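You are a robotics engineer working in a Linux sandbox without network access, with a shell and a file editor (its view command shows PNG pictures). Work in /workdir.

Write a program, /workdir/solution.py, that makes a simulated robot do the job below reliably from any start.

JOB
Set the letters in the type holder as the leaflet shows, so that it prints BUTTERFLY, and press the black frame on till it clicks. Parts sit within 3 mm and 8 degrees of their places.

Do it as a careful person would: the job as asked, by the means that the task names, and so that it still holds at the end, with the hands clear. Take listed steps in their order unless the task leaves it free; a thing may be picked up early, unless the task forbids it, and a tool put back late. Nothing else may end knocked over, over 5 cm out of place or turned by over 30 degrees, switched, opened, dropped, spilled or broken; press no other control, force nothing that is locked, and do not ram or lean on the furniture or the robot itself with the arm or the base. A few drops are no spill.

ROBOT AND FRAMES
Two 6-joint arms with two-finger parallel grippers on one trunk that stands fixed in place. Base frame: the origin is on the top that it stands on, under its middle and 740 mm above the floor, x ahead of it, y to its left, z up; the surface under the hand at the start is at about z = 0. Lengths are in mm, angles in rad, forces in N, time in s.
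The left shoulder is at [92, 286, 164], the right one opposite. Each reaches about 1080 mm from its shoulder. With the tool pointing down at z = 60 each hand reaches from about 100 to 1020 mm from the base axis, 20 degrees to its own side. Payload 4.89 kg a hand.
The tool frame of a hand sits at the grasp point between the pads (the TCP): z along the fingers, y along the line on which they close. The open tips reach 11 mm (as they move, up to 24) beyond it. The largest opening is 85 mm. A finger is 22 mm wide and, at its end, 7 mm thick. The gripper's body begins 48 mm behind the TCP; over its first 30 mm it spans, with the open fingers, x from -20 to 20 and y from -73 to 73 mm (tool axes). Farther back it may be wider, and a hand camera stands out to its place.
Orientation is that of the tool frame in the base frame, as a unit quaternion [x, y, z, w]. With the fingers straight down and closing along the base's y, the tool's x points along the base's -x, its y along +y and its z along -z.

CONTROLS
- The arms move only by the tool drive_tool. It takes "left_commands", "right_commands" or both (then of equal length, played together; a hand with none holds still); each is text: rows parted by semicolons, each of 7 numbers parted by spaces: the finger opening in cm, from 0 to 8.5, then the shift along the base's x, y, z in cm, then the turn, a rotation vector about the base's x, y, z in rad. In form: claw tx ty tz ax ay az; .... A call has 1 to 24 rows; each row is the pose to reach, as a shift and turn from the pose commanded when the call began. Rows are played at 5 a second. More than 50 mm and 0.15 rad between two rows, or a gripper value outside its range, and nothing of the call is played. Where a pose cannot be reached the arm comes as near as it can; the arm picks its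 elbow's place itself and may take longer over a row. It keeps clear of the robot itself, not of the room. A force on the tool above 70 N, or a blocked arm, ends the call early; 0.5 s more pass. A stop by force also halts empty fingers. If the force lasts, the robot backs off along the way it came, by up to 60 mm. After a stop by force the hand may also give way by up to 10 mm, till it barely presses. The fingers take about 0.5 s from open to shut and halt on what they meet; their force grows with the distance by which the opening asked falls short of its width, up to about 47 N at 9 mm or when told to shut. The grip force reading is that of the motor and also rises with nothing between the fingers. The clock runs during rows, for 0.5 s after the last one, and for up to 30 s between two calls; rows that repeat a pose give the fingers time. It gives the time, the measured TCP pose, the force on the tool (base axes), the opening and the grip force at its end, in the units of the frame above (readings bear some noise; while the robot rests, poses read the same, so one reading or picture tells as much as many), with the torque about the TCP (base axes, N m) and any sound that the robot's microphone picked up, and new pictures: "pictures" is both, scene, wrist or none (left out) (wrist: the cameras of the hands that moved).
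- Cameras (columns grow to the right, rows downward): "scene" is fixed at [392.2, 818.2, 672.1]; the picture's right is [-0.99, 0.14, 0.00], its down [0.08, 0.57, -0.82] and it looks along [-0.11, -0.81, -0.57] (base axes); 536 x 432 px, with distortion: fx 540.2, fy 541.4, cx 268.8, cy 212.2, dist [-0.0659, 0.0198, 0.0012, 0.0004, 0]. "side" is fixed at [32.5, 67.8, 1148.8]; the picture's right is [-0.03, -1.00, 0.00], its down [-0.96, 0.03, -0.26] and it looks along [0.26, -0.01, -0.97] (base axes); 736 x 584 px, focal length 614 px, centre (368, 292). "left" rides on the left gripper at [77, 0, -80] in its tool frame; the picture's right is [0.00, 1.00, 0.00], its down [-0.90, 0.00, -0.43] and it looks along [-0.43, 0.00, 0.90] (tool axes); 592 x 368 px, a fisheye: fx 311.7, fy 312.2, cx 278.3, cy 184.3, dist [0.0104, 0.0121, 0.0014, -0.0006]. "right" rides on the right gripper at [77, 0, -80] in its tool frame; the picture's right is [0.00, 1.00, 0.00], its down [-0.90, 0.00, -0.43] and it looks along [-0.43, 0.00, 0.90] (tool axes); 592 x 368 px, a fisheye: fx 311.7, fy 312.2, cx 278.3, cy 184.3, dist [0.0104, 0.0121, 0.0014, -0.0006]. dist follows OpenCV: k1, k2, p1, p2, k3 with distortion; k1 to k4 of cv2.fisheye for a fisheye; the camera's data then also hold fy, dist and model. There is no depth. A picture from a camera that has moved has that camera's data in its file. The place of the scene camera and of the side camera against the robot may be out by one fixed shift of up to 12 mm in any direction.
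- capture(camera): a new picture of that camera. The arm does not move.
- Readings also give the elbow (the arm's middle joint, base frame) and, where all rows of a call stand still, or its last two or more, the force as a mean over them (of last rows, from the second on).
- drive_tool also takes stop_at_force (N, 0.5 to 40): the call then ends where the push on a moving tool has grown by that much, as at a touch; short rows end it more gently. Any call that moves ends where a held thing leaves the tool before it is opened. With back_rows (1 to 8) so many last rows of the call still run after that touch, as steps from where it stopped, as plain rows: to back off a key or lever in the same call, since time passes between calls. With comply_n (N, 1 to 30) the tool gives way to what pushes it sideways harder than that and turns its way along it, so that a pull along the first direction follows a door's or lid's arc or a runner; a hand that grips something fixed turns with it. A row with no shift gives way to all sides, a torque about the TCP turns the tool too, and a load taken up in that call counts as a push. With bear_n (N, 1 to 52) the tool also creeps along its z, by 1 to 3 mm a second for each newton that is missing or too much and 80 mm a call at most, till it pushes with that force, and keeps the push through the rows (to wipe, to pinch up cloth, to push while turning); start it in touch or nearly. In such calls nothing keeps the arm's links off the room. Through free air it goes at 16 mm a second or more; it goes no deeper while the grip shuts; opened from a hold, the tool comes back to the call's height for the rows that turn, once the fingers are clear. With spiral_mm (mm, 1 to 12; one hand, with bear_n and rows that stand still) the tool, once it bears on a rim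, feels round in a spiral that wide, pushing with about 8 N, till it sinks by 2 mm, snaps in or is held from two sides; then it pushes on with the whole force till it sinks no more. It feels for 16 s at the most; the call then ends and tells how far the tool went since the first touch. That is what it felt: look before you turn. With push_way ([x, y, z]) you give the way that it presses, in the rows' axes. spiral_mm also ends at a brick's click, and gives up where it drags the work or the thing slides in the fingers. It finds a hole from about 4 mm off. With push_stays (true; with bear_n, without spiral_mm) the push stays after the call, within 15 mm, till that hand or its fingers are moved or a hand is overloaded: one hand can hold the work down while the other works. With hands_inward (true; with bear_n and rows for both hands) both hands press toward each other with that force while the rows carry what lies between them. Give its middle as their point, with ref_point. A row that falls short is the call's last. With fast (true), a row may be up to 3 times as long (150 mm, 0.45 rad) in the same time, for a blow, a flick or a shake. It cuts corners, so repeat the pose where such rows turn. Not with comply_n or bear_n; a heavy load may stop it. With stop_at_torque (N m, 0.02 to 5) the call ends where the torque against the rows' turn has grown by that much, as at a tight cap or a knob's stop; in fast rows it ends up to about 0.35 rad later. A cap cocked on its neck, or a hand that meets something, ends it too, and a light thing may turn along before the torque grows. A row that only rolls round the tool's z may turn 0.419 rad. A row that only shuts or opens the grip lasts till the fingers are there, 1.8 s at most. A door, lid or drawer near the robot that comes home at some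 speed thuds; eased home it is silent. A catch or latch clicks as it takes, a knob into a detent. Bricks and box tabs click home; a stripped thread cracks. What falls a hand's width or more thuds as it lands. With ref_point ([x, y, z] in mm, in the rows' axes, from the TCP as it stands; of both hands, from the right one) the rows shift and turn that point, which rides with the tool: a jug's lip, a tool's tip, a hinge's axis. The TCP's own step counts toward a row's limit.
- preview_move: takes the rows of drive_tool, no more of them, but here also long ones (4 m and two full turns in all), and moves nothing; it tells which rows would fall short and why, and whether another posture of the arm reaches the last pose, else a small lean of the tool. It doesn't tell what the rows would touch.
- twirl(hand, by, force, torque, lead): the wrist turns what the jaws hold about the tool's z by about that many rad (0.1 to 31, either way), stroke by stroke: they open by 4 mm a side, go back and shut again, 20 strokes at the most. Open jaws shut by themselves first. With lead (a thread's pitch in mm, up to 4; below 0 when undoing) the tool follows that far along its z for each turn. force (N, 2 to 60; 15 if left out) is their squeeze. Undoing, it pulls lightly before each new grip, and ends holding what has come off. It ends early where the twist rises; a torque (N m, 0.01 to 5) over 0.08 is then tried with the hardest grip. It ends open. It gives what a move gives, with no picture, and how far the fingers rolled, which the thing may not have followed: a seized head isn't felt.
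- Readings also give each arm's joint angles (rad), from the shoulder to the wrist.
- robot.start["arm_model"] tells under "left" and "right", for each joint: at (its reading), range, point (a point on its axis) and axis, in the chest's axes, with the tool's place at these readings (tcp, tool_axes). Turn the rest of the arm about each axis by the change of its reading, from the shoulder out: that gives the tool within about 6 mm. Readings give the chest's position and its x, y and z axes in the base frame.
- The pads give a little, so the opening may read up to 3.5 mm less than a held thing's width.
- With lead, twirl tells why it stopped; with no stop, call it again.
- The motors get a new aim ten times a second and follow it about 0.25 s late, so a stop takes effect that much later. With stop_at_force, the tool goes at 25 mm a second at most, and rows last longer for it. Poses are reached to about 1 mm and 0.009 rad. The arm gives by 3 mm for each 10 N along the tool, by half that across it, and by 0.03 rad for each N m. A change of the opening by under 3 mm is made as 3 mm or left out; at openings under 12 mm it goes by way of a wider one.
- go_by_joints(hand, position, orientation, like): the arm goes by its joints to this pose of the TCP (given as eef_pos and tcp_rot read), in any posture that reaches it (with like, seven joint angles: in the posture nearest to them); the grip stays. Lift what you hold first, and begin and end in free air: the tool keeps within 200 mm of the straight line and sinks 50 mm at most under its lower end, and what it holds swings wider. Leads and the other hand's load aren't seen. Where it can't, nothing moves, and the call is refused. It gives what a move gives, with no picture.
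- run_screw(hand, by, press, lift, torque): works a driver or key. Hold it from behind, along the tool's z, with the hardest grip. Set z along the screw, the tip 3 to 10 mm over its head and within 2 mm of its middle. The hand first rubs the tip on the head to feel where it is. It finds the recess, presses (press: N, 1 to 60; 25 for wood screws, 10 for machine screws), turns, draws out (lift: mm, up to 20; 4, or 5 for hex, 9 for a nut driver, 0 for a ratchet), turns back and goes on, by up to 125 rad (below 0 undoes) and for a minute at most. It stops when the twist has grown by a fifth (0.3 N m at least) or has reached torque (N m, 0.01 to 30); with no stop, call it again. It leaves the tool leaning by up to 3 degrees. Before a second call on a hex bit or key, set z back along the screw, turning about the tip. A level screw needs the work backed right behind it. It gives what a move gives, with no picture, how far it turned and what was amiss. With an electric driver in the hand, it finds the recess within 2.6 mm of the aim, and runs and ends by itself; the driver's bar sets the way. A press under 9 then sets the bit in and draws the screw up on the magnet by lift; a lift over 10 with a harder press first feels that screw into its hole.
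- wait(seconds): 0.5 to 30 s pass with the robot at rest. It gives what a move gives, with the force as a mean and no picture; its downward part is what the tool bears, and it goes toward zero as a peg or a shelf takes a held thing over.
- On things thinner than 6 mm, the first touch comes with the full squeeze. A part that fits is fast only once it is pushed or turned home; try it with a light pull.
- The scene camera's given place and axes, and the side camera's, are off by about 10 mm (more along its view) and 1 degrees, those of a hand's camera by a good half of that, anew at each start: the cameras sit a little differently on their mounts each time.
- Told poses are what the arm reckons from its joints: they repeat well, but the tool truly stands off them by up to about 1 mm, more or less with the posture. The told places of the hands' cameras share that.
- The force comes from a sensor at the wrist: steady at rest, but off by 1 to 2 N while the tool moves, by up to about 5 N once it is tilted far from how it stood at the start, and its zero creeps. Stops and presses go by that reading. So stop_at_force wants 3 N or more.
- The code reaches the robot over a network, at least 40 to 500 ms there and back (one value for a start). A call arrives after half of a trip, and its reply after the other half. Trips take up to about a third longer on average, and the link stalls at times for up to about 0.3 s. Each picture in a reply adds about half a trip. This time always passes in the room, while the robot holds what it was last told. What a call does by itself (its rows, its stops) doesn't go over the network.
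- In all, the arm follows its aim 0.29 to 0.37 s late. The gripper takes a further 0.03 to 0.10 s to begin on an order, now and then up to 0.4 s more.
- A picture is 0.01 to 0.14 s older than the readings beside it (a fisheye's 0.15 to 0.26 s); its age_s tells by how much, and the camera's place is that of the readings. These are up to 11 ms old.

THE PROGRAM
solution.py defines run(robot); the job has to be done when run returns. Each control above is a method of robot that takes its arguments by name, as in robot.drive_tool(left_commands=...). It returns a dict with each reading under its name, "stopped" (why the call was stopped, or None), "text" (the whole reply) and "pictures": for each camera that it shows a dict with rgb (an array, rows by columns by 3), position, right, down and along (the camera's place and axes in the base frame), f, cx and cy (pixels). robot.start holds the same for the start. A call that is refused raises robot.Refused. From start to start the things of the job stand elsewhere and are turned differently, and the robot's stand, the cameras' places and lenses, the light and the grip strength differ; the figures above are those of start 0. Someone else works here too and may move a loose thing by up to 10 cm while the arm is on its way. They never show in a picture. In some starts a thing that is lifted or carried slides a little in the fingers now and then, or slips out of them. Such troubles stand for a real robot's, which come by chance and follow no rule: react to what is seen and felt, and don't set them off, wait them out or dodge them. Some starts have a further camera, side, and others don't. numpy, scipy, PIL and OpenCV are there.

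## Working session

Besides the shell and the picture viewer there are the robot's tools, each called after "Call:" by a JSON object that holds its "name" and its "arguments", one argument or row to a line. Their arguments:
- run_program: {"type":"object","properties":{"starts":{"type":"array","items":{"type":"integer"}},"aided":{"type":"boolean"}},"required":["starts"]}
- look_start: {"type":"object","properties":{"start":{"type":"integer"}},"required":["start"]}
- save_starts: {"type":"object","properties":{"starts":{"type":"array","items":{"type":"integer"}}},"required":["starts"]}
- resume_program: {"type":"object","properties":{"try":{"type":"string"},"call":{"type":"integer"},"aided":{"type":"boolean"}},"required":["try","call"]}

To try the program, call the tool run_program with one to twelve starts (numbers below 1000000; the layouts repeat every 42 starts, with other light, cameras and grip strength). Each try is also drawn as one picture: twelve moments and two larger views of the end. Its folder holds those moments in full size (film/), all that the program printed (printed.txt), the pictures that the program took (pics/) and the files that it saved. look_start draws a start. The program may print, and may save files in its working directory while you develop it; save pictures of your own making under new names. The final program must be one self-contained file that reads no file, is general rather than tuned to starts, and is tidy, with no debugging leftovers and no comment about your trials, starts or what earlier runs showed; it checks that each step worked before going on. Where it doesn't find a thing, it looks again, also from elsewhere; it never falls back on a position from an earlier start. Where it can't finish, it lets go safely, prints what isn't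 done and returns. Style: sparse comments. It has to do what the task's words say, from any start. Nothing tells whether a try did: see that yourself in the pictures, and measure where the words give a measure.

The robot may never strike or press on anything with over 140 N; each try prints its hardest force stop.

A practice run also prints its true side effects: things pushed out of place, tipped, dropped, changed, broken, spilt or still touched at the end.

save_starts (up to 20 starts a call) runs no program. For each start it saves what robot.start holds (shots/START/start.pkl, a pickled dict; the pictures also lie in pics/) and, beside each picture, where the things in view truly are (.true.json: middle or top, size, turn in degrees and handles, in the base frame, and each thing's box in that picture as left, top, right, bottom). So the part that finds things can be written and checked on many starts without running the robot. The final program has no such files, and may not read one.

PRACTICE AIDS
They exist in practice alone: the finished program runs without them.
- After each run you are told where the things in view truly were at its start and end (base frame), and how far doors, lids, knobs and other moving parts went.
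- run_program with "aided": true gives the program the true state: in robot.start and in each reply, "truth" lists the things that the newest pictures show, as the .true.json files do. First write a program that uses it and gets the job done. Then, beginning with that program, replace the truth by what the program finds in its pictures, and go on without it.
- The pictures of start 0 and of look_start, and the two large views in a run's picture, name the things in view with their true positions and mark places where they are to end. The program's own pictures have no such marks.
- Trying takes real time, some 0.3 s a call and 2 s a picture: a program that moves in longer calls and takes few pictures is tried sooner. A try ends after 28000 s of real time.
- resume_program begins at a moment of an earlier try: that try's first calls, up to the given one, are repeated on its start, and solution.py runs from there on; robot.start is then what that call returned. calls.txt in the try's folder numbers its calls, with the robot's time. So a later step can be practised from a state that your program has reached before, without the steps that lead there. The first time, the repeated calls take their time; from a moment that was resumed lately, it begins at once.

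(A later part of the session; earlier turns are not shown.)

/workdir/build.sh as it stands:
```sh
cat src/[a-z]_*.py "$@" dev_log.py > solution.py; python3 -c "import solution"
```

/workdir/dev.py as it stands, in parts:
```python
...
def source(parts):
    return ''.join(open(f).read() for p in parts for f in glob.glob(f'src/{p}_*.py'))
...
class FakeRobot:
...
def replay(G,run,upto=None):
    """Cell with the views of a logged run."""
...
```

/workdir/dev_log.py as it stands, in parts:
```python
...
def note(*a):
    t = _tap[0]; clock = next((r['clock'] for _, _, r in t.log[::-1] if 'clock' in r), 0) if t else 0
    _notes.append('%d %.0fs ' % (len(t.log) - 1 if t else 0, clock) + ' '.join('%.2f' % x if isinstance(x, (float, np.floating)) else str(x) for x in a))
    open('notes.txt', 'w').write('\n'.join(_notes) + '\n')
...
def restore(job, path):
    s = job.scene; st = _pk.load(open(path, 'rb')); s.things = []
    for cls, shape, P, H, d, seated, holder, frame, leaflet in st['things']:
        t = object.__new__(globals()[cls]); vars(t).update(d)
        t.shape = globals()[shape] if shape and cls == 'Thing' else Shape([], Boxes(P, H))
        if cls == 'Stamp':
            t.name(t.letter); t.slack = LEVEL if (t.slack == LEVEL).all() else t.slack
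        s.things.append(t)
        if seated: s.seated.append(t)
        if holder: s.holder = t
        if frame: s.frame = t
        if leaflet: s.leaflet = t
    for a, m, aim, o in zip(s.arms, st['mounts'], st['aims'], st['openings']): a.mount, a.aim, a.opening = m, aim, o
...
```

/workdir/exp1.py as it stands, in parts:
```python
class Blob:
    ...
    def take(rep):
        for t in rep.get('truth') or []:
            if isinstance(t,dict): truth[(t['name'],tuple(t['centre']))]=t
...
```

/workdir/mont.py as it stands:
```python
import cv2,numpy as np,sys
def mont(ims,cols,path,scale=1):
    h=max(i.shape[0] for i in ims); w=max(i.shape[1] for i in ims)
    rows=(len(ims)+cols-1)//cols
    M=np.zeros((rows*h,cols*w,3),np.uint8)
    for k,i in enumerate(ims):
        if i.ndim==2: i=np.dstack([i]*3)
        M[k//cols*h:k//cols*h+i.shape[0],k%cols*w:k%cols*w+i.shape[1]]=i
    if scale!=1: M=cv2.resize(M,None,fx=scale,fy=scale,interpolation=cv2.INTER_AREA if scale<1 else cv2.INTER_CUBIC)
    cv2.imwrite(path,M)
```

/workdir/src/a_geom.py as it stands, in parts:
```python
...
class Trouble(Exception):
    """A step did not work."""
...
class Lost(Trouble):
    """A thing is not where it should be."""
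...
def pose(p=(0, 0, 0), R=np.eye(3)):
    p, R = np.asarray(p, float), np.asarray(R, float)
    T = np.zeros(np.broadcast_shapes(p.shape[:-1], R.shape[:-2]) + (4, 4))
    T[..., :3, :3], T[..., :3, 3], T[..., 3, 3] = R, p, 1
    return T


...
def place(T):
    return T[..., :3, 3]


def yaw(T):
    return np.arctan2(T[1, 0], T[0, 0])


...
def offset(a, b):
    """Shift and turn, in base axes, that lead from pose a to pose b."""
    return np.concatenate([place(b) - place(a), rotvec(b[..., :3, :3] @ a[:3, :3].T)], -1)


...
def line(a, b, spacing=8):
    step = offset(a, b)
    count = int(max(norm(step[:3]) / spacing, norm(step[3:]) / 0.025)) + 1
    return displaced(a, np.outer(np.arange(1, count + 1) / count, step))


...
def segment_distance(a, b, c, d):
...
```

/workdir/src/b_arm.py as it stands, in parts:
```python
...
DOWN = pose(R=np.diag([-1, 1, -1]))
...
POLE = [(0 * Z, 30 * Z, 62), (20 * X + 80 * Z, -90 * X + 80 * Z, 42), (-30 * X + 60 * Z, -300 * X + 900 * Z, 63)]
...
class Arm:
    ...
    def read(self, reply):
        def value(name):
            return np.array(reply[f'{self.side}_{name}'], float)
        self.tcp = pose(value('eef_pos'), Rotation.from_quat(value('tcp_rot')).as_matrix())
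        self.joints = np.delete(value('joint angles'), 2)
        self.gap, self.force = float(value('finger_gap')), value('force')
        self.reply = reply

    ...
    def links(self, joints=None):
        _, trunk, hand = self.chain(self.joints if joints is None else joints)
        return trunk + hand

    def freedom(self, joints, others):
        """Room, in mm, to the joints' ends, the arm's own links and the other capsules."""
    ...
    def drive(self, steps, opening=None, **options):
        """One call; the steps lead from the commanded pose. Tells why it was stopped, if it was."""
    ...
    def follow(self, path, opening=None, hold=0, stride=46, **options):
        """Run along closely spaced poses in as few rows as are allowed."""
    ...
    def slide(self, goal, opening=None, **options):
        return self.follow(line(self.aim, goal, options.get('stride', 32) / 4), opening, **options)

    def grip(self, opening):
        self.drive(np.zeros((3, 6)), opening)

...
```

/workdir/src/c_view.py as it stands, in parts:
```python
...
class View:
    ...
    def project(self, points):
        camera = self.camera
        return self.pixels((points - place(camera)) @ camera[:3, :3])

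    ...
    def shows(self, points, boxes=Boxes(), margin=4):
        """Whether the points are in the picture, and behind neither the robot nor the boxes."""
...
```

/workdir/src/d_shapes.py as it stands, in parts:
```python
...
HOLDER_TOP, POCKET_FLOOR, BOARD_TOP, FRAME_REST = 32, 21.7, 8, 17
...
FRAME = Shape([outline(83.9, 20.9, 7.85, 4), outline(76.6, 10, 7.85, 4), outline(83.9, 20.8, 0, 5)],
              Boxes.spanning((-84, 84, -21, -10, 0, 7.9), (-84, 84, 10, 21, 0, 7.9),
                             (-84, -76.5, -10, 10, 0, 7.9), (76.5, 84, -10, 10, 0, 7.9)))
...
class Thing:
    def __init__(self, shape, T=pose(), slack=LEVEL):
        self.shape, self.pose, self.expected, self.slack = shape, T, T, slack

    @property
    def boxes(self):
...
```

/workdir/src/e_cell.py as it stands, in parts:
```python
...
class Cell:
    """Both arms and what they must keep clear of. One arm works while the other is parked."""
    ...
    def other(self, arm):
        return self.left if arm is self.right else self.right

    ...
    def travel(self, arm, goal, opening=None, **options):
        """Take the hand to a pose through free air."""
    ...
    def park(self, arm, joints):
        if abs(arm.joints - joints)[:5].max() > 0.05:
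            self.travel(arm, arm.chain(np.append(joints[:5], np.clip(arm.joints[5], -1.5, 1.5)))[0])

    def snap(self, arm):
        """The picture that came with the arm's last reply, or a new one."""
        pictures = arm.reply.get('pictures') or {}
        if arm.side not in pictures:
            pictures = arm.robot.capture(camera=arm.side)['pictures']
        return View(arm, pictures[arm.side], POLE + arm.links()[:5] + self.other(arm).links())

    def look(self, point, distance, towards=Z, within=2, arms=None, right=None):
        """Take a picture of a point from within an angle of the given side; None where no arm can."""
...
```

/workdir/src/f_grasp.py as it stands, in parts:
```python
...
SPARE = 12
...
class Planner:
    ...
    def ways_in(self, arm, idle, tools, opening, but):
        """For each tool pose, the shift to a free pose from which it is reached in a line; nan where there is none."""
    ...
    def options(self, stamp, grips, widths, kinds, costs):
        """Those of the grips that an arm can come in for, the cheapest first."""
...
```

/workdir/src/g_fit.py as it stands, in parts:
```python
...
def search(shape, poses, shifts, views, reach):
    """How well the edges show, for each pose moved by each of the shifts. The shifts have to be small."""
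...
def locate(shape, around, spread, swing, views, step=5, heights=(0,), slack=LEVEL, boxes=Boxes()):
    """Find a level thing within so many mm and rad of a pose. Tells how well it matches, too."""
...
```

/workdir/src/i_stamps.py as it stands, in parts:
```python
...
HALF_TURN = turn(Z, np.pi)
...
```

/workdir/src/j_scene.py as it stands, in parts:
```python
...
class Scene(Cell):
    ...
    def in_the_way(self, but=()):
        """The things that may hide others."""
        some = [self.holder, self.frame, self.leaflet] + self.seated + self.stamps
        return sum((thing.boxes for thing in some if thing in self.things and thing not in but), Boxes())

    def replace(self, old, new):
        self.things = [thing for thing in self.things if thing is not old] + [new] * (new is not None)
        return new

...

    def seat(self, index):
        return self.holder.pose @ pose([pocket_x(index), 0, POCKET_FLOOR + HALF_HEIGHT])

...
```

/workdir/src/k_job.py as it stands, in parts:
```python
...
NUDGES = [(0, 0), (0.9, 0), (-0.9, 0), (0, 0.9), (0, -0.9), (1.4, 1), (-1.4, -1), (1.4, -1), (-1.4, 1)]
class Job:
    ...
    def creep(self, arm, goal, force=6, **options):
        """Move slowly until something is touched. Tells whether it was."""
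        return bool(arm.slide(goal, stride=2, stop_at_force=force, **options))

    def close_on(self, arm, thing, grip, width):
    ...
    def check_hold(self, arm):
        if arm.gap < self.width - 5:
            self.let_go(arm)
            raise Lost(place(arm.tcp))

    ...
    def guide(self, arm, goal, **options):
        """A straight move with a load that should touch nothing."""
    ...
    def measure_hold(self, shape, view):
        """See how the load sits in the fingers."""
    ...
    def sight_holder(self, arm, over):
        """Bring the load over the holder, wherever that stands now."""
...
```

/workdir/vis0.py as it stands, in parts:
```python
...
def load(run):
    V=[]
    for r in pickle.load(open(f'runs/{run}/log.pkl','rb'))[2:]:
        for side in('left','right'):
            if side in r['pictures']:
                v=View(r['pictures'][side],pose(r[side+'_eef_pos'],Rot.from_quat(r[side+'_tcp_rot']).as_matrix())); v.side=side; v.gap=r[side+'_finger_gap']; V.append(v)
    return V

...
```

```bash
cd /workdir; cat src/k_job.py; cat dev.py; cat par.sh
```

```text
# ---------------------------------------------------------------- the job

SQUEEZE = 9
HELD = np.array([2, 2, 1, 0.04, 0.04, 0.02])
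NUDGES = [(0, 0), (0.9, 0), (-0.9, 0), (0, 0.9), (0, -0.9), (1.4, 1), (-1.4, -1), (1.4, -1), (-1.4, 1)]


class Job:
    def __init__(self, robot):
        self.scene = Scene(robot)
        self.planner = Planner(self.scene)
        self.held = self.width = None

    # ---- holding things

    def creep(self, arm, goal, force=6, **options):
        """Move slowly until something is touched. Tells whether it was."""
        return bool(arm.slide(goal, stride=2, stop_at_force=force, **options))

    def close_on(self, arm, thing, grip, width):
        arm.grip(width - SQUEEZE)
        note('gap', arm.gap)  # dev
        if abs(arm.gap - width + 1) > 3:
            arm.grip(width + SPARE)
            return False
        self.scene.replace(thing, None)
        self.held, self.width = inv(grip), width
        self.scene.load = thing.shape.boxes.at(self.held)
        return True

    def let_go(self, arm):
        self.scene.load, self.held = Boxes(), None
        arm.grip(self.width + SPARE)

    def check_hold(self, arm):
        if arm.gap < self.width - 5:
            self.let_go(arm)
            raise Lost(place(arm.tcp))

    def carry(self, arm, goal, **options):
        try:
            self.scene.travel(arm, goal, **options)
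        except Trouble:
            arm.grip(arm.opening)
            self.check_hold(arm)
            raise
        self.check_hold(arm)

    def guide(self, arm, goal, **options):
        """A straight move with a load that should touch nothing."""
        stopped = arm.slide(goal, stop_at_force=12, **options)
        if stopped:
            note('guide', stopped)  # dev
            arm.grip(arm.opening)
        self.check_hold(arm)
        return stopped

    def measure_hold(self, shape, view):
        """See how the load sits in the fingers."""
        T = view.tool @ self.held
        shifts = grid([0], np.arange(-8, 9), np.arange(-10, 7)) @ view.tool[:3, :3].T[[1, 0, 2]]
        poses = T @ turn(Y, np.linspace(-0.3, 0.3, 13)) if shape is not FRAME else T[None]
        scores = search(shape, poses, shifts, [view], 2) - 0.004 * norm(shifts, axis=1)
        i, j = np.unravel_index(np.argmax(scores), scores.shape)
        guesses = [Thing(shape, T, HELD), Thing(shape, pose(shifts[j]) @ poses[i], HELD)]
        matches = [fit([guess], [view], (3, 2, 1.5)) for guess in guesses]
        best = int(matches[1] > matches[0] + 0.04)
        note('hold', np.array(matches), offset(T, guesses[best].pose))  # dev
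        if matches[best] > 0.3:
            self.held = inv(view.tool) @ guesses[best].pose
            self.scene.load = shape.boxes.at(self.held)

    # ---- the stamps

    def choose(self, stamps):
        stamps = sorted(stamps, key=lambda stamp: (len(stamp.failed), tilt(stamp.pose) > 0.6, -stamp.merit))
        for stamp in stamps:
            grasp = self.planner.plan(stamp)
            if grasp:
                return stamp, grasp
        raise Trouble('no arm can take the stamp')

    def pick(self, stamp, grasp):
        """Take a stamp after a last look at it. Gives None if that look calls for a new plan."""
        scene, arm, opening = self.scene, grasp.arm, grasp.width + SPARE
        scene.park(scene.other(arm), grasp.idle)
        scene.travel(arm, pose(grasp.away) @ stamp.pose @ grasp.grip, opening, hold=2, pictures='wrist')
        view = scene.snap(arm)
        seen = scene.review(stamp, [view]) if views_of(stamp.middle, [view], scene.in_the_way([stamp])) else stamp
        if seen is None:
            raise Lost(stamp.middle)
        change = offset(stamp.pose, seen.pose)
        note('seen', seen.letter, seen.match, seen.likeness, change)  # dev
        if seen.letter != stamp.letter or norm(change[3:]) > 0.25:
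            return None
        tool = seen.pose @ grasp.grip
        if scene.room(arm, line(pose(grasp.away) @ tool, tool), opening, [seen]).min() < 0.5:
            seen.failed.add(grasp.name)
            return None
        stopped = arm.follow(np.concatenate([line(arm.aim, pose(0.6 * grasp.away) @ tool), line(pose(0.6 * grasp.away) @ tool, tool)]),
                             stride=10, stop_at_force=8)
        if stopped or not self.close_on(arm, seen, grasp.grip, grasp.width):
            arm.slide(pose(grasp.away) @ tool)
            raise Trouble(stopped or 'the grip missed')
        self.source = seen.pose, grasp.away
        self.guide(arm, pose(grasp.away) @ tool)
        return seen

    def put_down(self, stamp, arm, stand, away):
        self.carry(arm, pose(away) @ stand @ inv(self.held), hold=2, pictures='wrist')
        self.measure_hold(stamp.shape, self.scene.snap(arm))
        tool = stand @ inv(self.held)
        if not self.guide(arm, pose(5 * unit(away)) @ tool):
            self.creep(arm, pose(-3 * Z) @ tool, 4)
        self.check_hold(arm)
        stamp.pose = stamp.expected = pose((place(arm.tcp) - place(tool)) * [1, 1, 0]) @ stand
        self.let_go(arm)
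        self.scene.things.append(stamp)
        arm.slide(pose(away) @ arm.aim)

    def sight_holder(self, arm, over):
        """Bring the load over the holder, wherever that stands now."""
        scene = self.scene
        for _ in range(3):
            before = scene.holder.middle
            self.carry(arm, scene.holder.pose @ over @ inv(self.held), hold=2, pictures='wrist')
            view = scene.snap(arm)
            if not scene.follow_holder(view, 40, 0.1, scene.load.at(view.tool)):
                scene.recover_holder(arm)
            if norm(scene.holder.middle - before) < 8:
                return view
        raise Trouble('the holder does not stay in its place')

    def insert(self, stamp, arm, index):
        scene = self.scene
        view = self.sight_holder(arm, pose([pocket_x(max(index, 4)), 0, 82]))
        self.measure_hold(stamp.shape, view)
        for nudge in NUDGES:
            if nudge in NUDGES[::5]:
                arm.slide(pose((place(scene.seat(index)) - place(arm.aim @ self.held)) * [1, 1, 0]) @ arm.aim)
                stopped = self.guide(arm, pose(15 * Z) @ scene.seat(index) @ inv(self.held), hold=2, pictures='wrist')
                view = scene.snap(arm)
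                if stopped or not scene.follow_holder(view, 0, 0, scene.load.at(view.tool)):
                    self.guide(arm, pose(45 * Z) @ arm.aim)
                    raise Trouble(stopped or 'the holder has moved')
                self.measure_hold(stamp.shape, view)
            seated = scene.seat(index) @ pose([*nudge, 0]) @ inv(self.held)
            arm.slide(pose(13 * Z) @ seated)
            self.creep(arm, pose(-2 * Z) @ seated)
            self.check_hold(arm)
            left = apply(inv(scene.seat(index)), apply(arm.tcp @ self.held, -HALF_HEIGHT * Z)) + HALF_HEIGHT * Z
            note('down', nudge, left, arm.force)  # dev
            if left[2] < 4:
                break
            arm.slide(pose(13 * Z) @ seated)
        else:
            self.guide(arm, pose(45 * Z) @ arm.aim)
            raise Trouble('the stamp does not go in')
        self.let_go(arm)
        arm.slide(pose(55 * Z) @ arm.aim, hold=2, pictures='wrist')
        view = scene.snap(arm)
        scene.follow_holder(view, 0, 0, stamp.shape.boxes.at(scene.seat(index)))
        if not self.sits(index, view):
            raise Lost(place(scene.seat(index)))
        stamp.pose = scene.seat(index)
        scene.seated.append(stamp)
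        scene.things.append(stamp)

    def sits(self, index, view):
        seat = self.scene.seat(index)
        stamp = Stamp(seat, HELD)
        stamp.study([view], self.scene.in_the_way(self.scene.seated[index:index + 1]))
        miss = offset(seat, stamp.pose)
        note('sits', stamp.letter, stamp.match, stamp.likeness, miss)  # dev
        return stamp.letter == WORD[index] and norm(miss[:3]) < 3 and norm(miss[3:]) < 0.14

    def set_letter(self, index):
        hint = None
        for _ in range(16):
            stamp, grasp = self.choose(self.scene.candidates(WORD[index], hint))
            note('>', WORD[index], stamp.letter, stamp.middle, round(np.degrees(tilt(stamp.pose))), grasp.name, grasp.stand is not None and place(grasp.stand))  # dev
            hint, held = None, None
            try:
                held = self.pick(stamp, grasp)
                if held and grasp.stand is None:
                    return self.insert(held, grasp.arm, index)
                if held:
                    held.failed = set()
                    self.put_down(held, grasp.arm, grasp.stand, grasp.stand_away)
            except Lost as lost:
                note('lost', lost.where)  # dev
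                hint = lost.where
            except Trouble as trouble:
                note('trouble', trouble)  # dev
                stamp.failed.add(grasp.name)
                if self.held is not None:
                    self.put_down(held, grasp.arm, *self.source)
        raise Trouble('too many attempts')

    def work(self):
        self.scene.survey()
        note('survey', self.scene.holder.middle, self.scene.frame and self.scene.frame.middle, self.scene.leaflet in self.scene.things, ''.join(s.letter or '?' for s in self.scene.stamps))  # dev
        for index in range(len(WORD)):
            self.set_letter(index)
            checkpoint(self, index)  # dev


def run(robot):
    Job(robot).work()
import pickle, glob, sys, time, os
import numpy as np
np.set_printoptions(suppress=True, precision=2, linewidth=200)
from mont import mont
def source(parts):
    return ''.join(open(f).read() for p in parts for f in glob.glob(f'src/{p}_*.py'))
SURVEYS=sorted(glob.glob('runs/013_*')+glob.glob('runs/014_*'))
class FakeRobot:
    def __init__(s,start): s.start=start
def replay(G,run,upto=None):
    """Cell with the views of a logged run."""
    log=pickle.load(open(run+'/log.pkl','rb'))
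    c=G['Cell'](FakeRobot(log[0][2]))
    c.views=[]
    for i,(n,k,r) in enumerate(log[1:upto],1):
        if 'left_eef_pos' in r:
            for a in c.arms: a.read(r)
        for a in c.arms:
            p=(r.get('pictures') or {}).get(a.side)
            if p is not None:
                v=G['View'](a,p,G['POLE']+a.links()[:5]+c.other(a).links()); v.call=i; c.views.append(v)
    return c
def truths(run):
    T={}
    for t in pickle.load(open(run+'/truth.pkl','rb')): T.setdefault(t['name'],[]).append(t)
    return T
import cv2
def draw(v,uv,s=2,col=(0,0,255),im=None,r=8):
    if im is None: im=cv2.resize(v.rgb[:,:,::-1],None,fx=s,fy=s,interpolation=cv2.INTER_CUBIC)
    for p in uv: cv2.circle(im,tuple(np.round(((p+.5)*s-.5)*8).astype(int).tolist()),r,col,-1,cv2.LINE_AA,3)
    return im
def scene(G,run):
    c=replay(G,run); S=pickle.load(open(run+'/scene.pkl','rb'))
    for a,m in zip(c.arms,S['m']): a.mount=m; a.calibrated=True
    Th=G['Thing']
    c.holder=Th(G['HOLDER'],S['h']); c.frame=Th(G['FRAME'],S['f']); c.leaflet=Th(G['LEAFLET'],S['l']); c.boards=[Th(G['BOARD'],b) for b in S['B']]
    c.things=[c.holder,c.frame,c.leaflet]+c.boards
    return c
def stamps_of(run):
    out=[]
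    for n,L in truths(run).items():
        if n.endswith(' stamp'):
            for t in L:
                if all(o['name']!=n or np.linalg.norm(np.subtract(o['centre'],t['centre']))>5 for o in out): out.append(t)
    return out
class End(BaseException): pass
class Replay:
    class Refused(Exception): pass
    def __init__(s,run,upto=None): s.log=pickle.load(open(run+'/log.pkl','rb'))[:upto]; s.start=s.log[0][2]; s.i=0
    def __getattr__(s,n):
        def f(**k):
            s.i+=1
            if s.i>=len(s.log): raise End()
            if s.log[s.i][0]!=n: print('diverged',s.i); raise End()
            return s.log[s.i][2]
        return f
export OMP_NUM_THREADS=1 OPENBLAS_NUM_THREADS=1
f=$1; shift
python3 $f 0 "$@" > v/o0.txt 2>&1 &
python3 $f 1 "$@" > v/o1.txt 2>&1; wait; cat v/o0.txt v/o1.txt
```

```bash
cd /workdir; ls runs | tail -8; ls runs/016_start0 | head -30; ls runs/016_start0/film | head -20; tail -12 runs/016_start0/notes.txt; tail -12 runs/016_start49/notes.txt
```

```text
014_start65
014_start73
014_start77
014_start82
015_start49
015_start63
016_start0
016_start49
calls.txt
film
film.png
log.pkl
notes.txt
pics
printed.txt
solution.py
state_0.pkl
state_1.pkl
state_2.pkl
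state_3.pkl
state_4.pkl
state_5.pkl
state_6.pkl
state_7.pkl
state_8.pkl
00_0s.png
01_33s.png
02_61s.png
03_83s.png
04_143s.png
05_183s.png
06_234s.png
07_291s.png
08_368s.png
09_434s.png
10_541s.png
11_635s.png
209 586s hold [0.6  0.55] [ 0.31  0.57 -0.26 -0.    0.01  0.  ]
213 594s > Y Y [450.01 139.67  23.5 ] 0 ('left', 0.7, -1) False
215 602s seen Y 0.53 0.93 [ 0.45 -0.68 -0.    0.    0.   -0.  ]
217 608s gap 17.90
219 614s holder 0.40 [-2.45 -0.16 -0.95  0.    0.   -0.03]
220 617s holder 0.80 [ 0.28 -1.06 -1.11  0.   -0.    0.01]
220 617s hold [0.6  0.62] [ 1.03  0.67 -0.28 -0.01 -0.01 -0.  ]
222 627s holder 0.60 [-0.62  1.43  0.31  0.   -0.   -0.01]
222 627s hold [0.6  0.57] [-0.14 -0.12 -0.48  0.01  0.   -0.  ]
224 631s down (0, 0) [-0.61 -0.    0.34] [-1.2  0.8  5.1]
226 635s holder 0.54 [ 0.53 -0.55  0.23  0.    0.    0.01]
226 635s sits Y 0.57 0.96 [-0.03  0.42  0.15 -0.01 -0.01 -0.  ]
    Job(robot).work()
    ~~~~~~~~~~~~~~~^^
  File "solution.py", line 1527, in work
    self.set_letter(index)
    ~~~~~~~~~~~~~~~^^^^^^^
  File "solution.py", line 1503, in set_letter
    stamp, grasp = self.choose(self.scene.candidates(WORD[index], hint))
                   ~~~~~~~~~~~^^^^^^^^^^^^^^^^^^^^^^^^^^^^^^^^^^^^^^^^^^
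  File "solution.py", line 1404, in choose
    raise Trouble('no arm can take the stamp')
<run_path>.Trouble: no arm can take the stamp
```

View /workdir/start0/pics/000_scene.png

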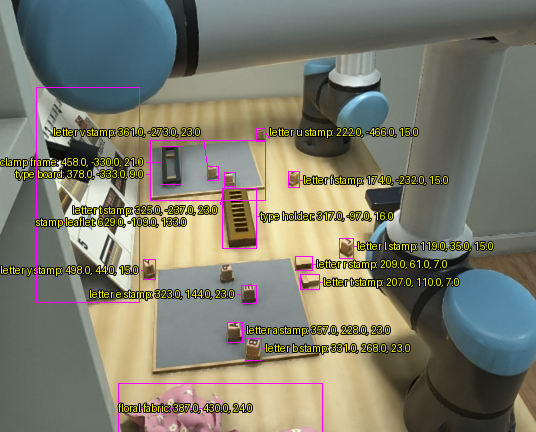

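```bash
cd /workdir; ls runs/016_start0/pics | tail -8; python3 -c "
import pickle,numpy as np
L=pickle.load(open('runs/016_start0/log.pkl','rb'))
print(len(L)); print(L[-1][2]['text'][:1500]); print(L[-1][2].keys())
"; python3 -c "
import json,glob
for f in glob.glob('shots/0/pics/*scene*.true.json')[:1]:
    for t in json.load(open(f)):
        if any(k in t['name'] for k in ('frame','holder','board','rest')): print(t)
"; ls shots | head -50 | tr '\n' ' '
```

```text
259_left.json
259_left.png
260_left.json
260_left.png
262_left.json
262_left.png
267_left.json
267_left.png
227
clock: 634.8
left_eef_pos: [313.4, -25.4, 113.2]
left_tcp_rot: [0.706, 0.708, -0.001, -0.001]
left_force: [-0.4, -0.1, -1.0]
left_mean force: [-0.8, -0.09, -0.67]
left_torque: [0.01, -0.08, -0.02]
left_finger_gap: 29.4
left_grip_force: 0.1
left_joint angles: [0.787, 0.178, 0.0, 2.011, 2.185, 1.567, -0.782]
left_elbow: [108.1, 362.0, 582.1]
right_eef_pos: [177.5, -145.8, 689.8]
right_tcp_rot: [0.147, 0.989, 0.0, 0.0]
right_force: [0.1, 0.5, -0.5]
right_mean force: [-0.22, 0.64, -0.52]
right_torque: [-0.06, 0.01, 0.01]
right_finger_gap: 85.1
right_grip_force: 0.1
right_joint angles: [0.7, -0.052, 0.0, 0.555, 0.503, 1.571, 0.993]
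right_elbow: [39.0, -429.2, 587.9]
left joints allow a turn about the tool's z of: [2.269, -3.84]
chest position: [0.1, -0.0, 164.1]
chest axes: [[1.0, 0.0, 0.0], [0.0, 1.0, 0.0], [0.0, 0.0, 1.0]]
dict_keys(['stopped', 'text', 'clock', 'left_eef_pos', 'left_tcp_rot', 'left_force', 'left_mean force', 'left_torque', 'left_finger_gap', 'left_grip_force', 'left_joint angles', 'left_elbow', 'right_eef_pos', 'right_tcp_rot', 'right_force', 'right_mean force', 'right_torque', 'right_finger_gap', 'right_grip_force', 'right_joint angles', 'right_elbow', "left joints allow a turn about the tool's z of", 'chest position', 'chest axes', 'pictures'])
0 1 10 11 12 13 14 15 16 17 18 19 2 20 21 22 23 24 25 26 27 28 29 3 30 31 32 33 34 35 36 37 38 39 4 40 41 42 43 44 45 5 6 7 8 9 Traceback (most recent call last):
  File "<string>", line 5, in <module>
    if any(k in t['name'] for k in ('frame','holder','board','rest')): print(t)
       ~~~^^^^^^^^^^^^^^^^^^^^^^^^^^^^^^^^^^^^^^^^^^^^^^^^^^^^^^^^^^^
  File "<string>", line 5, in <genexpr>
    if any(k in t['name'] for k in ('frame','holder','board','rest')): print(t)
                ~^^^^^^^^
TypeError: string indices must be integers, not 'str'
```

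View /workdir/runs/016_start0/film/11_635s.png

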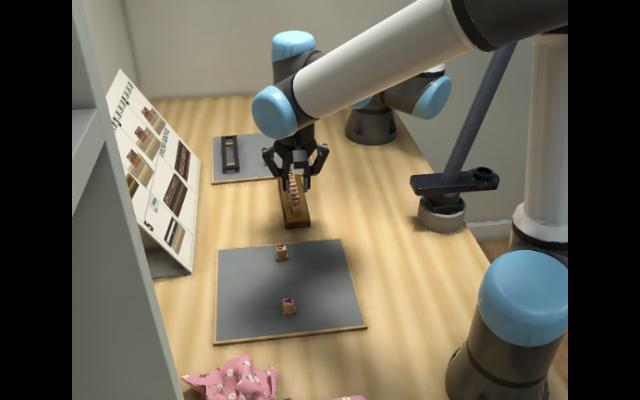

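```bash
cd /workdir; cat > t11.py <<'E'
from dev import *
G={}; exec(source('abcdefgijk'),G); globals().update(G)
run='runs/016_start0'
c=replay(G,run)
ims=[]
vs=sorted(c.views,key=lambda v:norm(v.eye-[458,-330,21]))
for v in vs[:30]:
    if v.shows(np.array([[458,-400,25.],[458,-260,25.]]),margin=15).all():
        uv=v.project(np.array([458,-330,21.])); 
        im=cv2.getRectSubPix(v.rgb,(300,220),tuple(map(float,uv)))
        ims.append(cv2.resize(im[:,:,::-1],None,fx=2,fy=2,interpolation=cv2.INTER_CUBIC))
        if len(ims)==2: break
vs=[v for v in c.views if v.shows(np.array([[600,-250,100.],[600,50,100.],[640,-100,220]]),margin=5).all()]
print(len(vs))
cv2.imwrite('v/a.png',np.hstack(ims))
E
python3 t11.py; python3 -c "
import json,glob
for f in glob.glob('shots/0/pics/*scene*.true.json')[:1]:
    d=json.load(open(f)); print(d.keys())
    for t in d[list(d)[-1]] if not 'things' in d else d['things']:
        if any(k in t['name'] for k in ('frame','holder','board','rest')): print(t)
"; ls v | head -80 | tr '\n' ' '
```

```text
0
dict_keys(['time_s', 'things'])
{'name': 'clamp frame', 'centre': [458.0, -330.0, 21.0], 'size': [168.0, 42.0, 8.0], 'yaw': -88.0, 'tilt': 0, 'foot_top_z': [17.0, 25.0], 'box': [161, 146, 181, 184]}
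{'name': 'type holder', 'centre': [317.0, -97.0, 16.0], 'size': [170.0, 56.0, 32.0], 'yaw': -90.0, 'tilt': 0, 'foot_top_z': [0.0, 32.0], 'box': [222, 188, 256, 248]}
{'name': 'type board', 'centre': [378.0, -333.0, 9.0], 'size': [240.0, 260.0, 17.0], 'yaw': -88.0, 'tilt': 0, 'foot_top_z': [0.0, 17.0], 'box': [150, 140, 265, 200]}
a.png b.png c.png d.png leaf.png left.png o0.txt o1.txt obs.pkl r.png right.png scene.png side.png 
```

View /workdir/v/a.png

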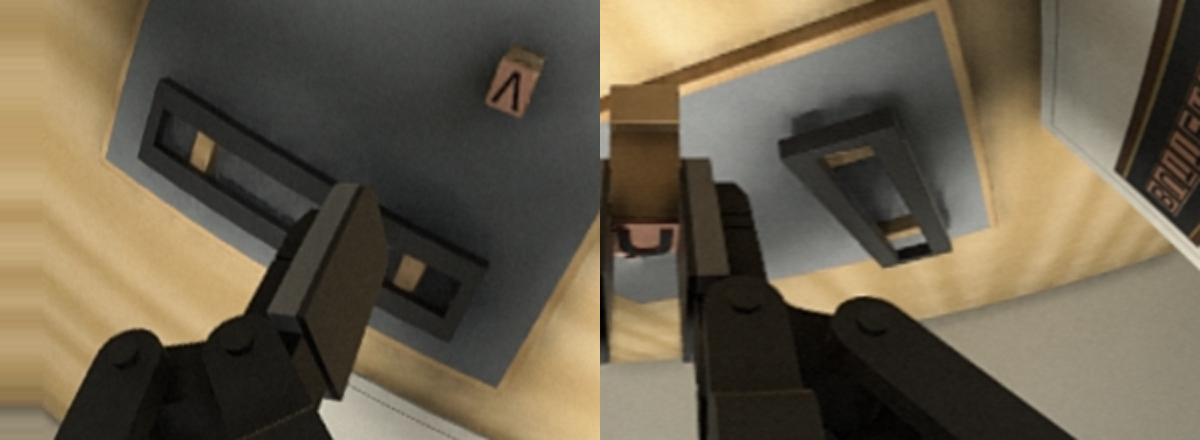

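View /workdir/v/leaf.png

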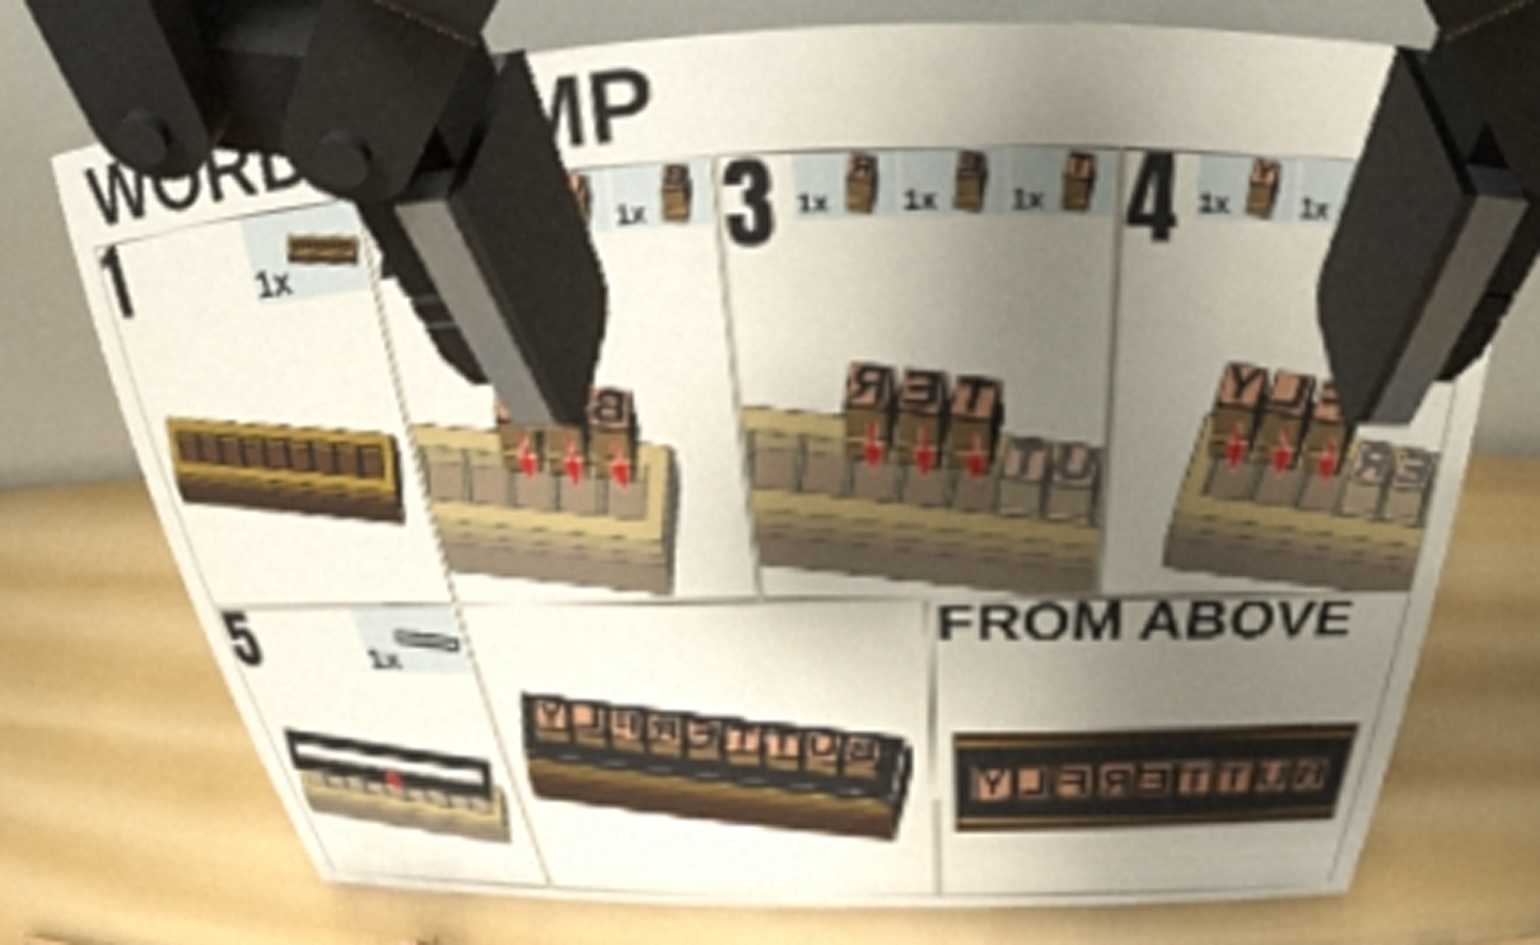

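```bash
cd /workdir; python3 - <<'E'
import re
p='src/k_job.py'; s=open(p).read()
s=s.replace("""    def work(self):""","""    # ---- the frame

    def pick_frame(self):
        scene = self.scene
        frame = scene.sight_frame()
        grips = np.array([FRAME_GRIP, HALF_TURN @ FRAME_GRIP])
        for _, grasp in self.planner.options(frame, grips, np.full(2, FRAME_WIDTH), [0, 1], np.zeros(2)):
            tool = scene.frame_seat() @ grasp.grip
            if np.isfinite(self.planner.ways_in(grasp.arm, grasp.idle, tool[None], FRAME_WIDTH, [scene.holder] + scene.seated)).all():
                break
        else:
            raise Trouble('no arm can take the frame')
        arm = grasp.arm
        note('frame', frame.middle, yaw(frame.pose), grasp.name)  # dev
        scene.park(scene.other(arm), grasp.idle)
        scene.travel(arm, pose(grasp.away) @ frame.pose @ grasp.grip, FRAME_WIDTH + SPARE, hold=2, pictures='wrist')
        if not scene.follow_frame([scene.snap(arm)], 12, 0.05):
            raise Lost(frame.middle)
        self.take(scene.frame, grasp)
        return arm

    def lower_frame(self, arm):
        scene = self.scene
        view = self.sight_holder(arm, pose([0, -55, 75]))
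        self.measure_hold(FRAME, view)
        for nudge in NUDGES:
            seated = scene.frame_seat() @ pose([*nudge, 0]) @ inv(self.held)
            self.guide(arm, pose(max(26, place(arm.aim)[2] - place(seated)[2]) * Z) @ seated)
            self.guide(arm, pose(25 * Z) @ seated, hold=2, pictures='wrist')
            self.creep(arm, pose(-1 * Z) @ seated, pictures='wrist')
            self.check_hold(arm)
            left = place(inv(scene.frame_seat()) @ arm.tcp @ self.held)
            note('frame down', nudge, left, arm.force, arm.reply['stopped'])  # dev
            if left[2] < 6:
                break
            arm.slide(pose(25 * Z) @ seated)
        else:
            raise Trouble('the frame does not go over the letters')
        self.let_go(arm)
        arm.slide(pose(14 * Z) @ arm.aim)
        arm.grip(25)
        self.creep(arm, pose(-12 * Z) @ arm.aim, pictures='wrist')
        note('touch', place(arm.tcp), arm.force, arm.gap)  # dev
        for force in 15, 30, 52:
            arm.drive(np.zeros((10, 6)), bear_n=force, pictures='wrist')
            note('press', place(arm.tcp), arm.force, arm.gap, [l for l in arm.reply['text'].split('\\n') if not l.startswith(('left', 'right', 'chest'))])  # dev
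        arm.slide(pose(80 * Z) @ arm.aim, hold=2, pictures='both')

    def work(self):""")
s=s.replace("""        stopped = arm.follow(np.concatenate([line(arm.aim, pose(0.6 * grasp.away) @ tool), line(pose(0.6 * grasp.away) @ tool, tool)]),
                             stride=10, stop_at_force=8)
        if stopped or not self.close_on(arm, seen, grasp.grip, grasp.width):
            arm.slide(pose(grasp.away) @ tool)
            raise Trouble(stopped or 'the grip missed')
        self.source = seen.pose, grasp.away
        self.guide(arm, pose(grasp.away) @ tool)
        return seen
""","""        self.take(seen, grasp)
        return seen
""")
s=s.replace("""    def let_go(self, arm):""","""    def take(self, thing, grasp):
        arm, tool = grasp.arm, thing.pose @ grasp.grip
        near = pose(0.6 * grasp.away) @ tool
        stopped = arm.follow(np.concatenate([line(arm.aim, near), line(near, tool)]), stride=10, stop_at_force=8)
        if stopped or not self.close_on(arm, thing, grasp.grip, grasp.width):
            arm.slide(pose(grasp.away) @ tool)
            raise Trouble(stopped or 'the grip missed')
        self.source = thing.pose, grasp.away
        self.guide(arm, pose(grasp.away) @ tool)

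    def let_go(self, arm):""")
s=s.replace("NUDGES = [","FRAME_GRIP, FRAME_WIDTH = pose(23.5 * Z) @ DOWN, 42\nNUDGES = [")
open(p,'w').write(s)
p='src/j_scene.py'; s=open(p).read()
s=s.replace("""    def seat(self, index):""","""    def follow_frame(self, views, spread, swing):
        \"\"\"Measure the frame anew. Tells whether it was seen.\"\"\"
        frame, match = locate(FRAME, self.frame.pose, (spread, spread), swing, views, 2 + spread / 50, boxes=self.in_the_way([self.frame]))
        note('frame', match, offset(self.frame.pose, frame.pose))  # dev
        if match > 0.3:
            self.frame = self.replace(self.frame, frame)
        return match > 0.3

    def sight_frame(self):
        view = self.look(self.frame.middle, 230)
        if not self.follow_frame([view], 16, 0.05):
            self.follow_frame([view], 130, 0.6)
        return self.frame

    def frame_seat(self):
        return self.holder.pose @ pose(HOLDER_TOP * Z)

    def seat(self, index):""")
open(p,'w').write(s)
p='src/d_shapes.py'; s=open(p).read()
s=s.replace("""        self.shape, self.pose, self.expected, self.slack = shape, T, T, slack
""","""        self.shape, self.pose, self.expected, self.slack = shape, T, T, slack
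        self.failed = set()
""")
open(p,'w').write(s)
p='dev_log.py'; s=open(p).read()
s=s.replace("t = object.__new__(globals()[cls]); vars(t).update(d)","t = object.__new__(globals()[cls]); t.failed = set(); vars(t).update(d)")
open(p,'w').write(s)
E
cat > x_frame.py <<'E'

def run(robot):
    job = Job(robot); restore(job, '/workdir/runs/016_start0/state_8.pkl')
    job.lower_frame(job.pick_frame())
E
bash build.sh x_frame.py; tail -3 runs/016_start0/calls.txt | cut -c1-200; python3 -c "
import pickle; print(pickle.load(open('runs/016_start0/state_8.pkl','rb'))['call'])"; wc -l runs/016_start0/calls.txt
```

```text
224 630.9 s drive_tool
225 633.0 s drive_tool
226 634.8 s drive_tool
226
226 runs/016_start0/calls.txt
```

Call:
{"name": "resume_program", "arguments": {
  "try": "016_start0",
  "call": 226
}}

```text
start 0: the program ran to its end; ended at 645 s after 4 calls; force stops 0; side effects: none; picture: runs/017_start0/film.png
truly, at the start (base frame, mm): letter b stamp middle [331.0, 268.0, 23.0], turned -110.0 degrees; letter u stamp middle [222.0, -466.0, 15.0], turned -95.0 degrees; letter t stamp middle [207.0, 110.0, 7.0], turned -178.0 degrees; letter t stamp middle [325.0, -237.0, 23.0], turned -92.0 degrees; letter e stamp middle [323.0, 144.0, 23.0], turned -92.0 degrees; letter r stamp middle [209.0, 61.0, 7.0], turned 6.0 degrees; letter f stamp middle [174.0, -232.0, 15.0], turned -49.0 degrees; letter l stamp middle [119.0, 35.0, 15.0], turned -146.0 degrees; letter y stamp middle [498.0, 44.0, 15.0], turned -158.0 degrees; clamp frame middle [458.0, -330.0, 21.0], turned -88.0 degrees; stamp leaflet middle [629.0, -109.0, 133.0], turned -90.0 degrees; letter v stamp middle [361.0, -273.0, 23.0], turned -83.0 degrees; floral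 fabric middle [387.0, 430.0, 24.0], its own corners [[320.0, 520.0, 5.0], [261.0, 424.0, 0.0], [400.0, 341.0, 26.0], [510.0, 343.0, 1.0]], 23% lying open; type holder middle [317.0, -97.0, 16.0], turned -90.0 degrees; type board middle [378.0, -333.0, 9.0], turned -88.0 degrees; letter a stamp middle [357.0, 228.0, 23.0], turned -90.0 degrees
truly, at the end (base frame, mm): letter b stamp middle [316.0, -165.0, 37.0], turned -90.0 degrees; letter u stamp middle [316.0, -149.0, 37.0], turned -90.0 degrees; letter t stamp middle [315.0, -114.0, 37.0], turned -90.0 degrees; letter t stamp middle [316.0, -132.0, 37.0], turned -89.0 degrees; letter e stamp middle [315.0, -96.0, 37.0], turned -89.0 degrees; letter r stamp middle [315.0, -80.0, 37.0], turned -89.0 degrees; letter f stamp middle [315.0, -62.0, 37.0], turned -89.0 degrees; letter l stamp middle [314.0, -46.0, 37.0], turned -89.0 degrees; letter y stamp middle [314.0, -28.0, 37.0], turned -90.0 degrees; clamp frame middle [458.0, -330.0, 21.0], turned -88.0 degrees; type holder middle [315.0, -97.0, 16.0], turned -89.0 degrees; letter p stamp middle [357.0, 88.0, 23.0], turned -83.0 degrees
asp.idle)
    ~~~~~~~~~~^^^^^^^^^^^^^^^^^^^^^^^^^^^^^^
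  File "solution.py", line 619, in park
    self.travel(arm, arm.chain(np.append(joints[:5], np.clip(arm.joints[5], -1.5, 1.5)))[0])
    ~~~~~~~~~~~^^^^^^^^^^^^^^^^^^^^^^^^^^^^^^^^^^^^^^^^^^^^^^^^^^^^^^^^^^^^^^^^^^^^^^^^^^^^^
  File "solution.py", line 615, in travel
    raise NoWay('the arm falls short')
<run_path>.NoWay: the arm falls short

calls 5 real 9 cpu 3
```

```bash
cd /workdir; cat runs/017_start0/notes.txt | head -8; python3 - <<'E'
import pickle,numpy as np
L=pickle.load(open('runs/017_start0/log.pkl','rb'))
for n,k,r in L:
    print(n,{a:(str(b).split(';')[-1],str(b).count(';')+1) for a,b in k.items()}, r.get('left_eef_pos'), r.get('left_joint angles'), r.get('right_joint angles'),r['stopped'],[l for l in r['text'].split('\n') if not l.startswith(('left_','right_','chest'))])
E
```

```text
1 639s frame 0.64 [-0.89 -0.64 -0.03 -0.   -0.    0.  ]
1 639s frame [ 456.93 -330.3    16.75] -1.53 ('right', 0.7, 0)
4 645s Traceback (most recent call last):
  File "solution.py", line 1648, in run
    try: _run(t)
         ~~~~^^^
  File "solution.py", line 1607, in run
    job.lower_frame(job.pick_frame())
start {} [313.3, -25.3, 112.9] [0.787, 0.178, 0.0, 2.011, 2.185, 1.567, -0.782] [0.7, -0.052, 0.0, 0.555, 0.503, 1.571, 0.993] None ['clock: 634.8', "left joints allow a turn about the tool's z of: [2.269, -3.84]"]
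drive_tool {'left_commands': ('8.50 9.5891 -30.4715 3.2764 0.24470 -0.25265 -1.56060', 14), 'pictures': ('wrist', 1)} [409.3, -330.0, 146.1] [1.051, 0.812, 0.0, 1.007, 1.977, 1.843, -2.112] [0.7, -0.052, 0.0, 0.555, 0.503, 1.571, 0.993] None ['clock: 639.1', "left joints allow a turn about the tool's z of: [0.873, -5.061]"]
drive_tool {'left_commands': ('8.50 -23.1744 47.5368 54.3418 -0.14828 0.29134 0.93356', 17)} [287.3, -78.9, 433.2] [0.956, 0.093, 0.0, 1.276, 1.435, 1.705, -1.702] [0.7, -0.052, 0.0, 0.555, 0.503, 1.571, 0.993] None ['clock: 642.4', 'left hand out of reach, approached as far as the arm can: row 9 (row 9: the arm would meet the other arm; short by 4.0 mm and 0.0 rad)', "left joints allow a turn about the tool's z of: [1.222, -4.712]"]
drive_tool {'left_commands': ('8.50 -10.9647 22.4602 25.7081 -0.05698 0.13865 0.45468', 8)} [287.5, -79.0, 433.1] [0.956, 0.094, 0.0, 1.272, 1.429, 1.705, -1.702] [0.7, -0.052, 0.0, 0.555, 0.503, 1.571, 0.993] None ['clock: 643.5', 'left hand out of reach, approached as far as the arm can: row 1 (row 1: the arm would meet the other arm; short by 45.0 mm and 0.052 rad)', "left joints allow a turn about the tool's z of: [1.222, -4.712]"]
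drive_tool {'left_commands': ('8.50 -10.9847 22.4702 25.7181 -0.05878 0.13774 0.45468', 8)} [287.4, -79.0, 433.1] [0.956, 0.094, 0.0, 1.272, 1.429, 1.705, -1.702] [0.7, -0.052, 0.0, 0.555, 0.503, 1.571, 0.993] None ['clock: 644.7', 'left hand out of reach, approached as far as the arm can: row 1 (row 1: the arm would meet the other arm; short by 45.0 mm and 0.052 rad)', "left joints allow a turn about the tool's z of: [1.222, -4.712]"]
```

```bash
cd /workdir; cat > t12.py <<'E'
from dev import *
import re
G={}; exec(source('abcdefgijk'),G); globals().update(G)
for run in sorted(glob.glob('runs/01[3-7]*')):
    try: L=pickle.load(open(run+'/log.pkl','rb'))
    except Exception: continue
    c=Cell(FakeRobot(L[0][2])); last=None
    for i,(n,k,r) in enumerate(L):
        if 'out of reach' in r['text']:
            for a in c.arms: a.read(r)
            arm=c.left if 'left_commands' in k else c.right
            why=re.search(r'\(row \d+: ([^;)]*)',r['text']).group(1)
            mine=arm.links(); oth=c.other(arm).links()
            d=np.array([[segment_distance(a,b,cc,dd)-r1-s for (cc,dd,s) in oth] for (a,b,r1) in mine])
            key=(why,np.round(arm.joints,1).tolist())
            if key!=last: print(run[5:],i,arm.side,why,'|',np.unravel_index(d.argmin(),d.shape),round(d.min()),'free',round(float(arm.freedom(arm.joints,POLE))),arm.joints,place(arm.tcp).round())
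            last=key
E
python3 t12.py | sed 's/np.int64//g' | cut -c1-220
```

```text
013_start43 31 left the arm would meet the robot's body | ((4), (11)) 256 free 17 [-1.02 -0.78  2.5   1.48  1.42  0.62] [273. 439. 150.]
013_start45 12 right the arm would meet the robot's body | ((4), (11)) 238 free 18 [-1.16 -0.78  2.52  1.55  1.32  0.89] [ 294. -471.  150.]
013_start45 13 right the arm would meet the robot's body | ((4), (11)) 238 free 18 [-1.16 -0.78  2.52  1.55  1.32  0.89] [ 294. -471.  150.]
013_start45 19 right the arm would meet the robot's body | ((2), (2)) 419 free 10 [-0.14 -0.6   2.61  1.67  1.83  2.49] [ 198. -366.   93.]
013_start45 22 right the arm would meet the robot's body | ((4), (4)) 416 free 9 [-0.17 -0.6   2.61  1.66  1.82  2.51] [ 197. -367.   93.]
013_start52 13 right the arm would meet the robot's body | ((2), (2)) 413 free 15 [ 0.07 -0.85  2.56  1.63  1.29  1.31] [ 194. -209.  150.]
013_start52 14 right the arm would meet the robot's body | ((2), (2)) 413 free 15 [ 0.07 -0.85  2.56  1.63  1.29  1.31] [ 194. -209.  150.]
014_start55 13 right the arm would meet the robot's body | ((2), (2)) 413 free 15 [ 0.07 -0.85  2.56  1.62  1.29  1.3 ] [ 193. -208.  150.]
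014_start61 12 right the arm would meet the robot's body | ((4), (11)) 239 free 18 [-1.15 -0.77  2.52  1.55  1.32  0.9 ] [ 294. -471.  150.]
014_start61 13 right the arm would meet the robot's body | ((4), (11)) 240 free 18 [-1.15 -0.77  2.52  1.55  1.32  0.89] [ 294. -469.  150.]
014_start63 12 right the arm would meet the robot's body | ((4), (11)) 238 free 17 [-1.16 -0.78  2.52  1.55  1.32  0.89] [ 294. -472.  150.]
014_start64 12 right the arm would meet the robot's body | ((4), (11)) 239 free 17 [-1.16 -0.78  2.52  1.55  1.32  0.89] [ 294. -471.  150.]
014_start65 14 right the arm would meet the robot's body | ((8), (11)) 402 free 11 [ 0.41 -0.78  2.5   1.47  1.73 -0.51] [ 136. -282.  150.]
014_start73 11 right the arm would meet the robot's body | ((4), (11)) 265 free 16 [-0.97 -0.78  2.51  1.5   1.41  0.71] [ 277. -431.  150.]
014_start77 20 right the arm would meet the robot's body | ((2), (2)) 414 free 12 [ 0.15 -0.75  2.62  1.77  1.46 -1.84] [ 193. -236.  109.]
014_start77 34 left the arm would meet the robot's body | ((4), (3)) 359 free 14 [-0.4  -0.83  2.55  1.6   1.29  1.2 ] [273. 290. 150.]
014_start82 11 right the arm would meet the robot's body | ((4), (11)) 266 free 17 [-0.96 -0.78  2.51  1.5   1.41  0.73] [ 278. -430.  150.]
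016_start0 59 left the arm would meet the robot's body | ((9), (1)) 10 free 27 [ 1.23  1.09  0.55  1.64  1.57 -0.41] [ 228. -442.   89.]
016_start49 127 left the arm would meet the robot's body | ((9), (2)) 161 free 3 [1.25 0.07 1.98 1.75 1.51 0.19] [ 46.  -7. 145.]
016_start49 134 left the arm would meet the robot's body | ((9), (2)) 240 free 22 [ 1.18 -0.19  2.12  1.64  1.48  0.3 ] [ 35.  70. 184.]
016_start49 145 left the arm would meet the robot's body | ((10), (2)) 119 free 11 [ 1.26 -0.    2.17  2.37  1.38  2.21] [ 33. -82. 155.]
016_start49 187 left the arm would meet the robot's body | ((8), (3)) 231 free 4 [ 1.24 -0.15  2.13  1.61  1.52  0.28] [ 20.  90. 167.]
016_start49 197 left the arm would meet the robot's body | ((8), (11)) 230 free 17 [ 1.24 -0.19  2.03  1.48  1.52  0.29] [ 21.  84. 216.]
016_start49 202 left the arm would meet the other arm | ((9), (1)) 10 free 93 [1.14 0.63 1.3  1.69 1.09 0.99] [ 112. -285.  134.]
016_start49 234 left the arm would meet the robot's body | ((4), (11)) 362 free 16 [-2.41 -0.82  2.52  1.54  1.81 -0.86] [  7. 571. 156.]
017_start0 2 left the arm would meet the other arm | ((7), (11)) 29 free 107 [ 0.96  0.09  1.28  1.44  1.71 -1.7 ] [287. -79. 433.]
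```

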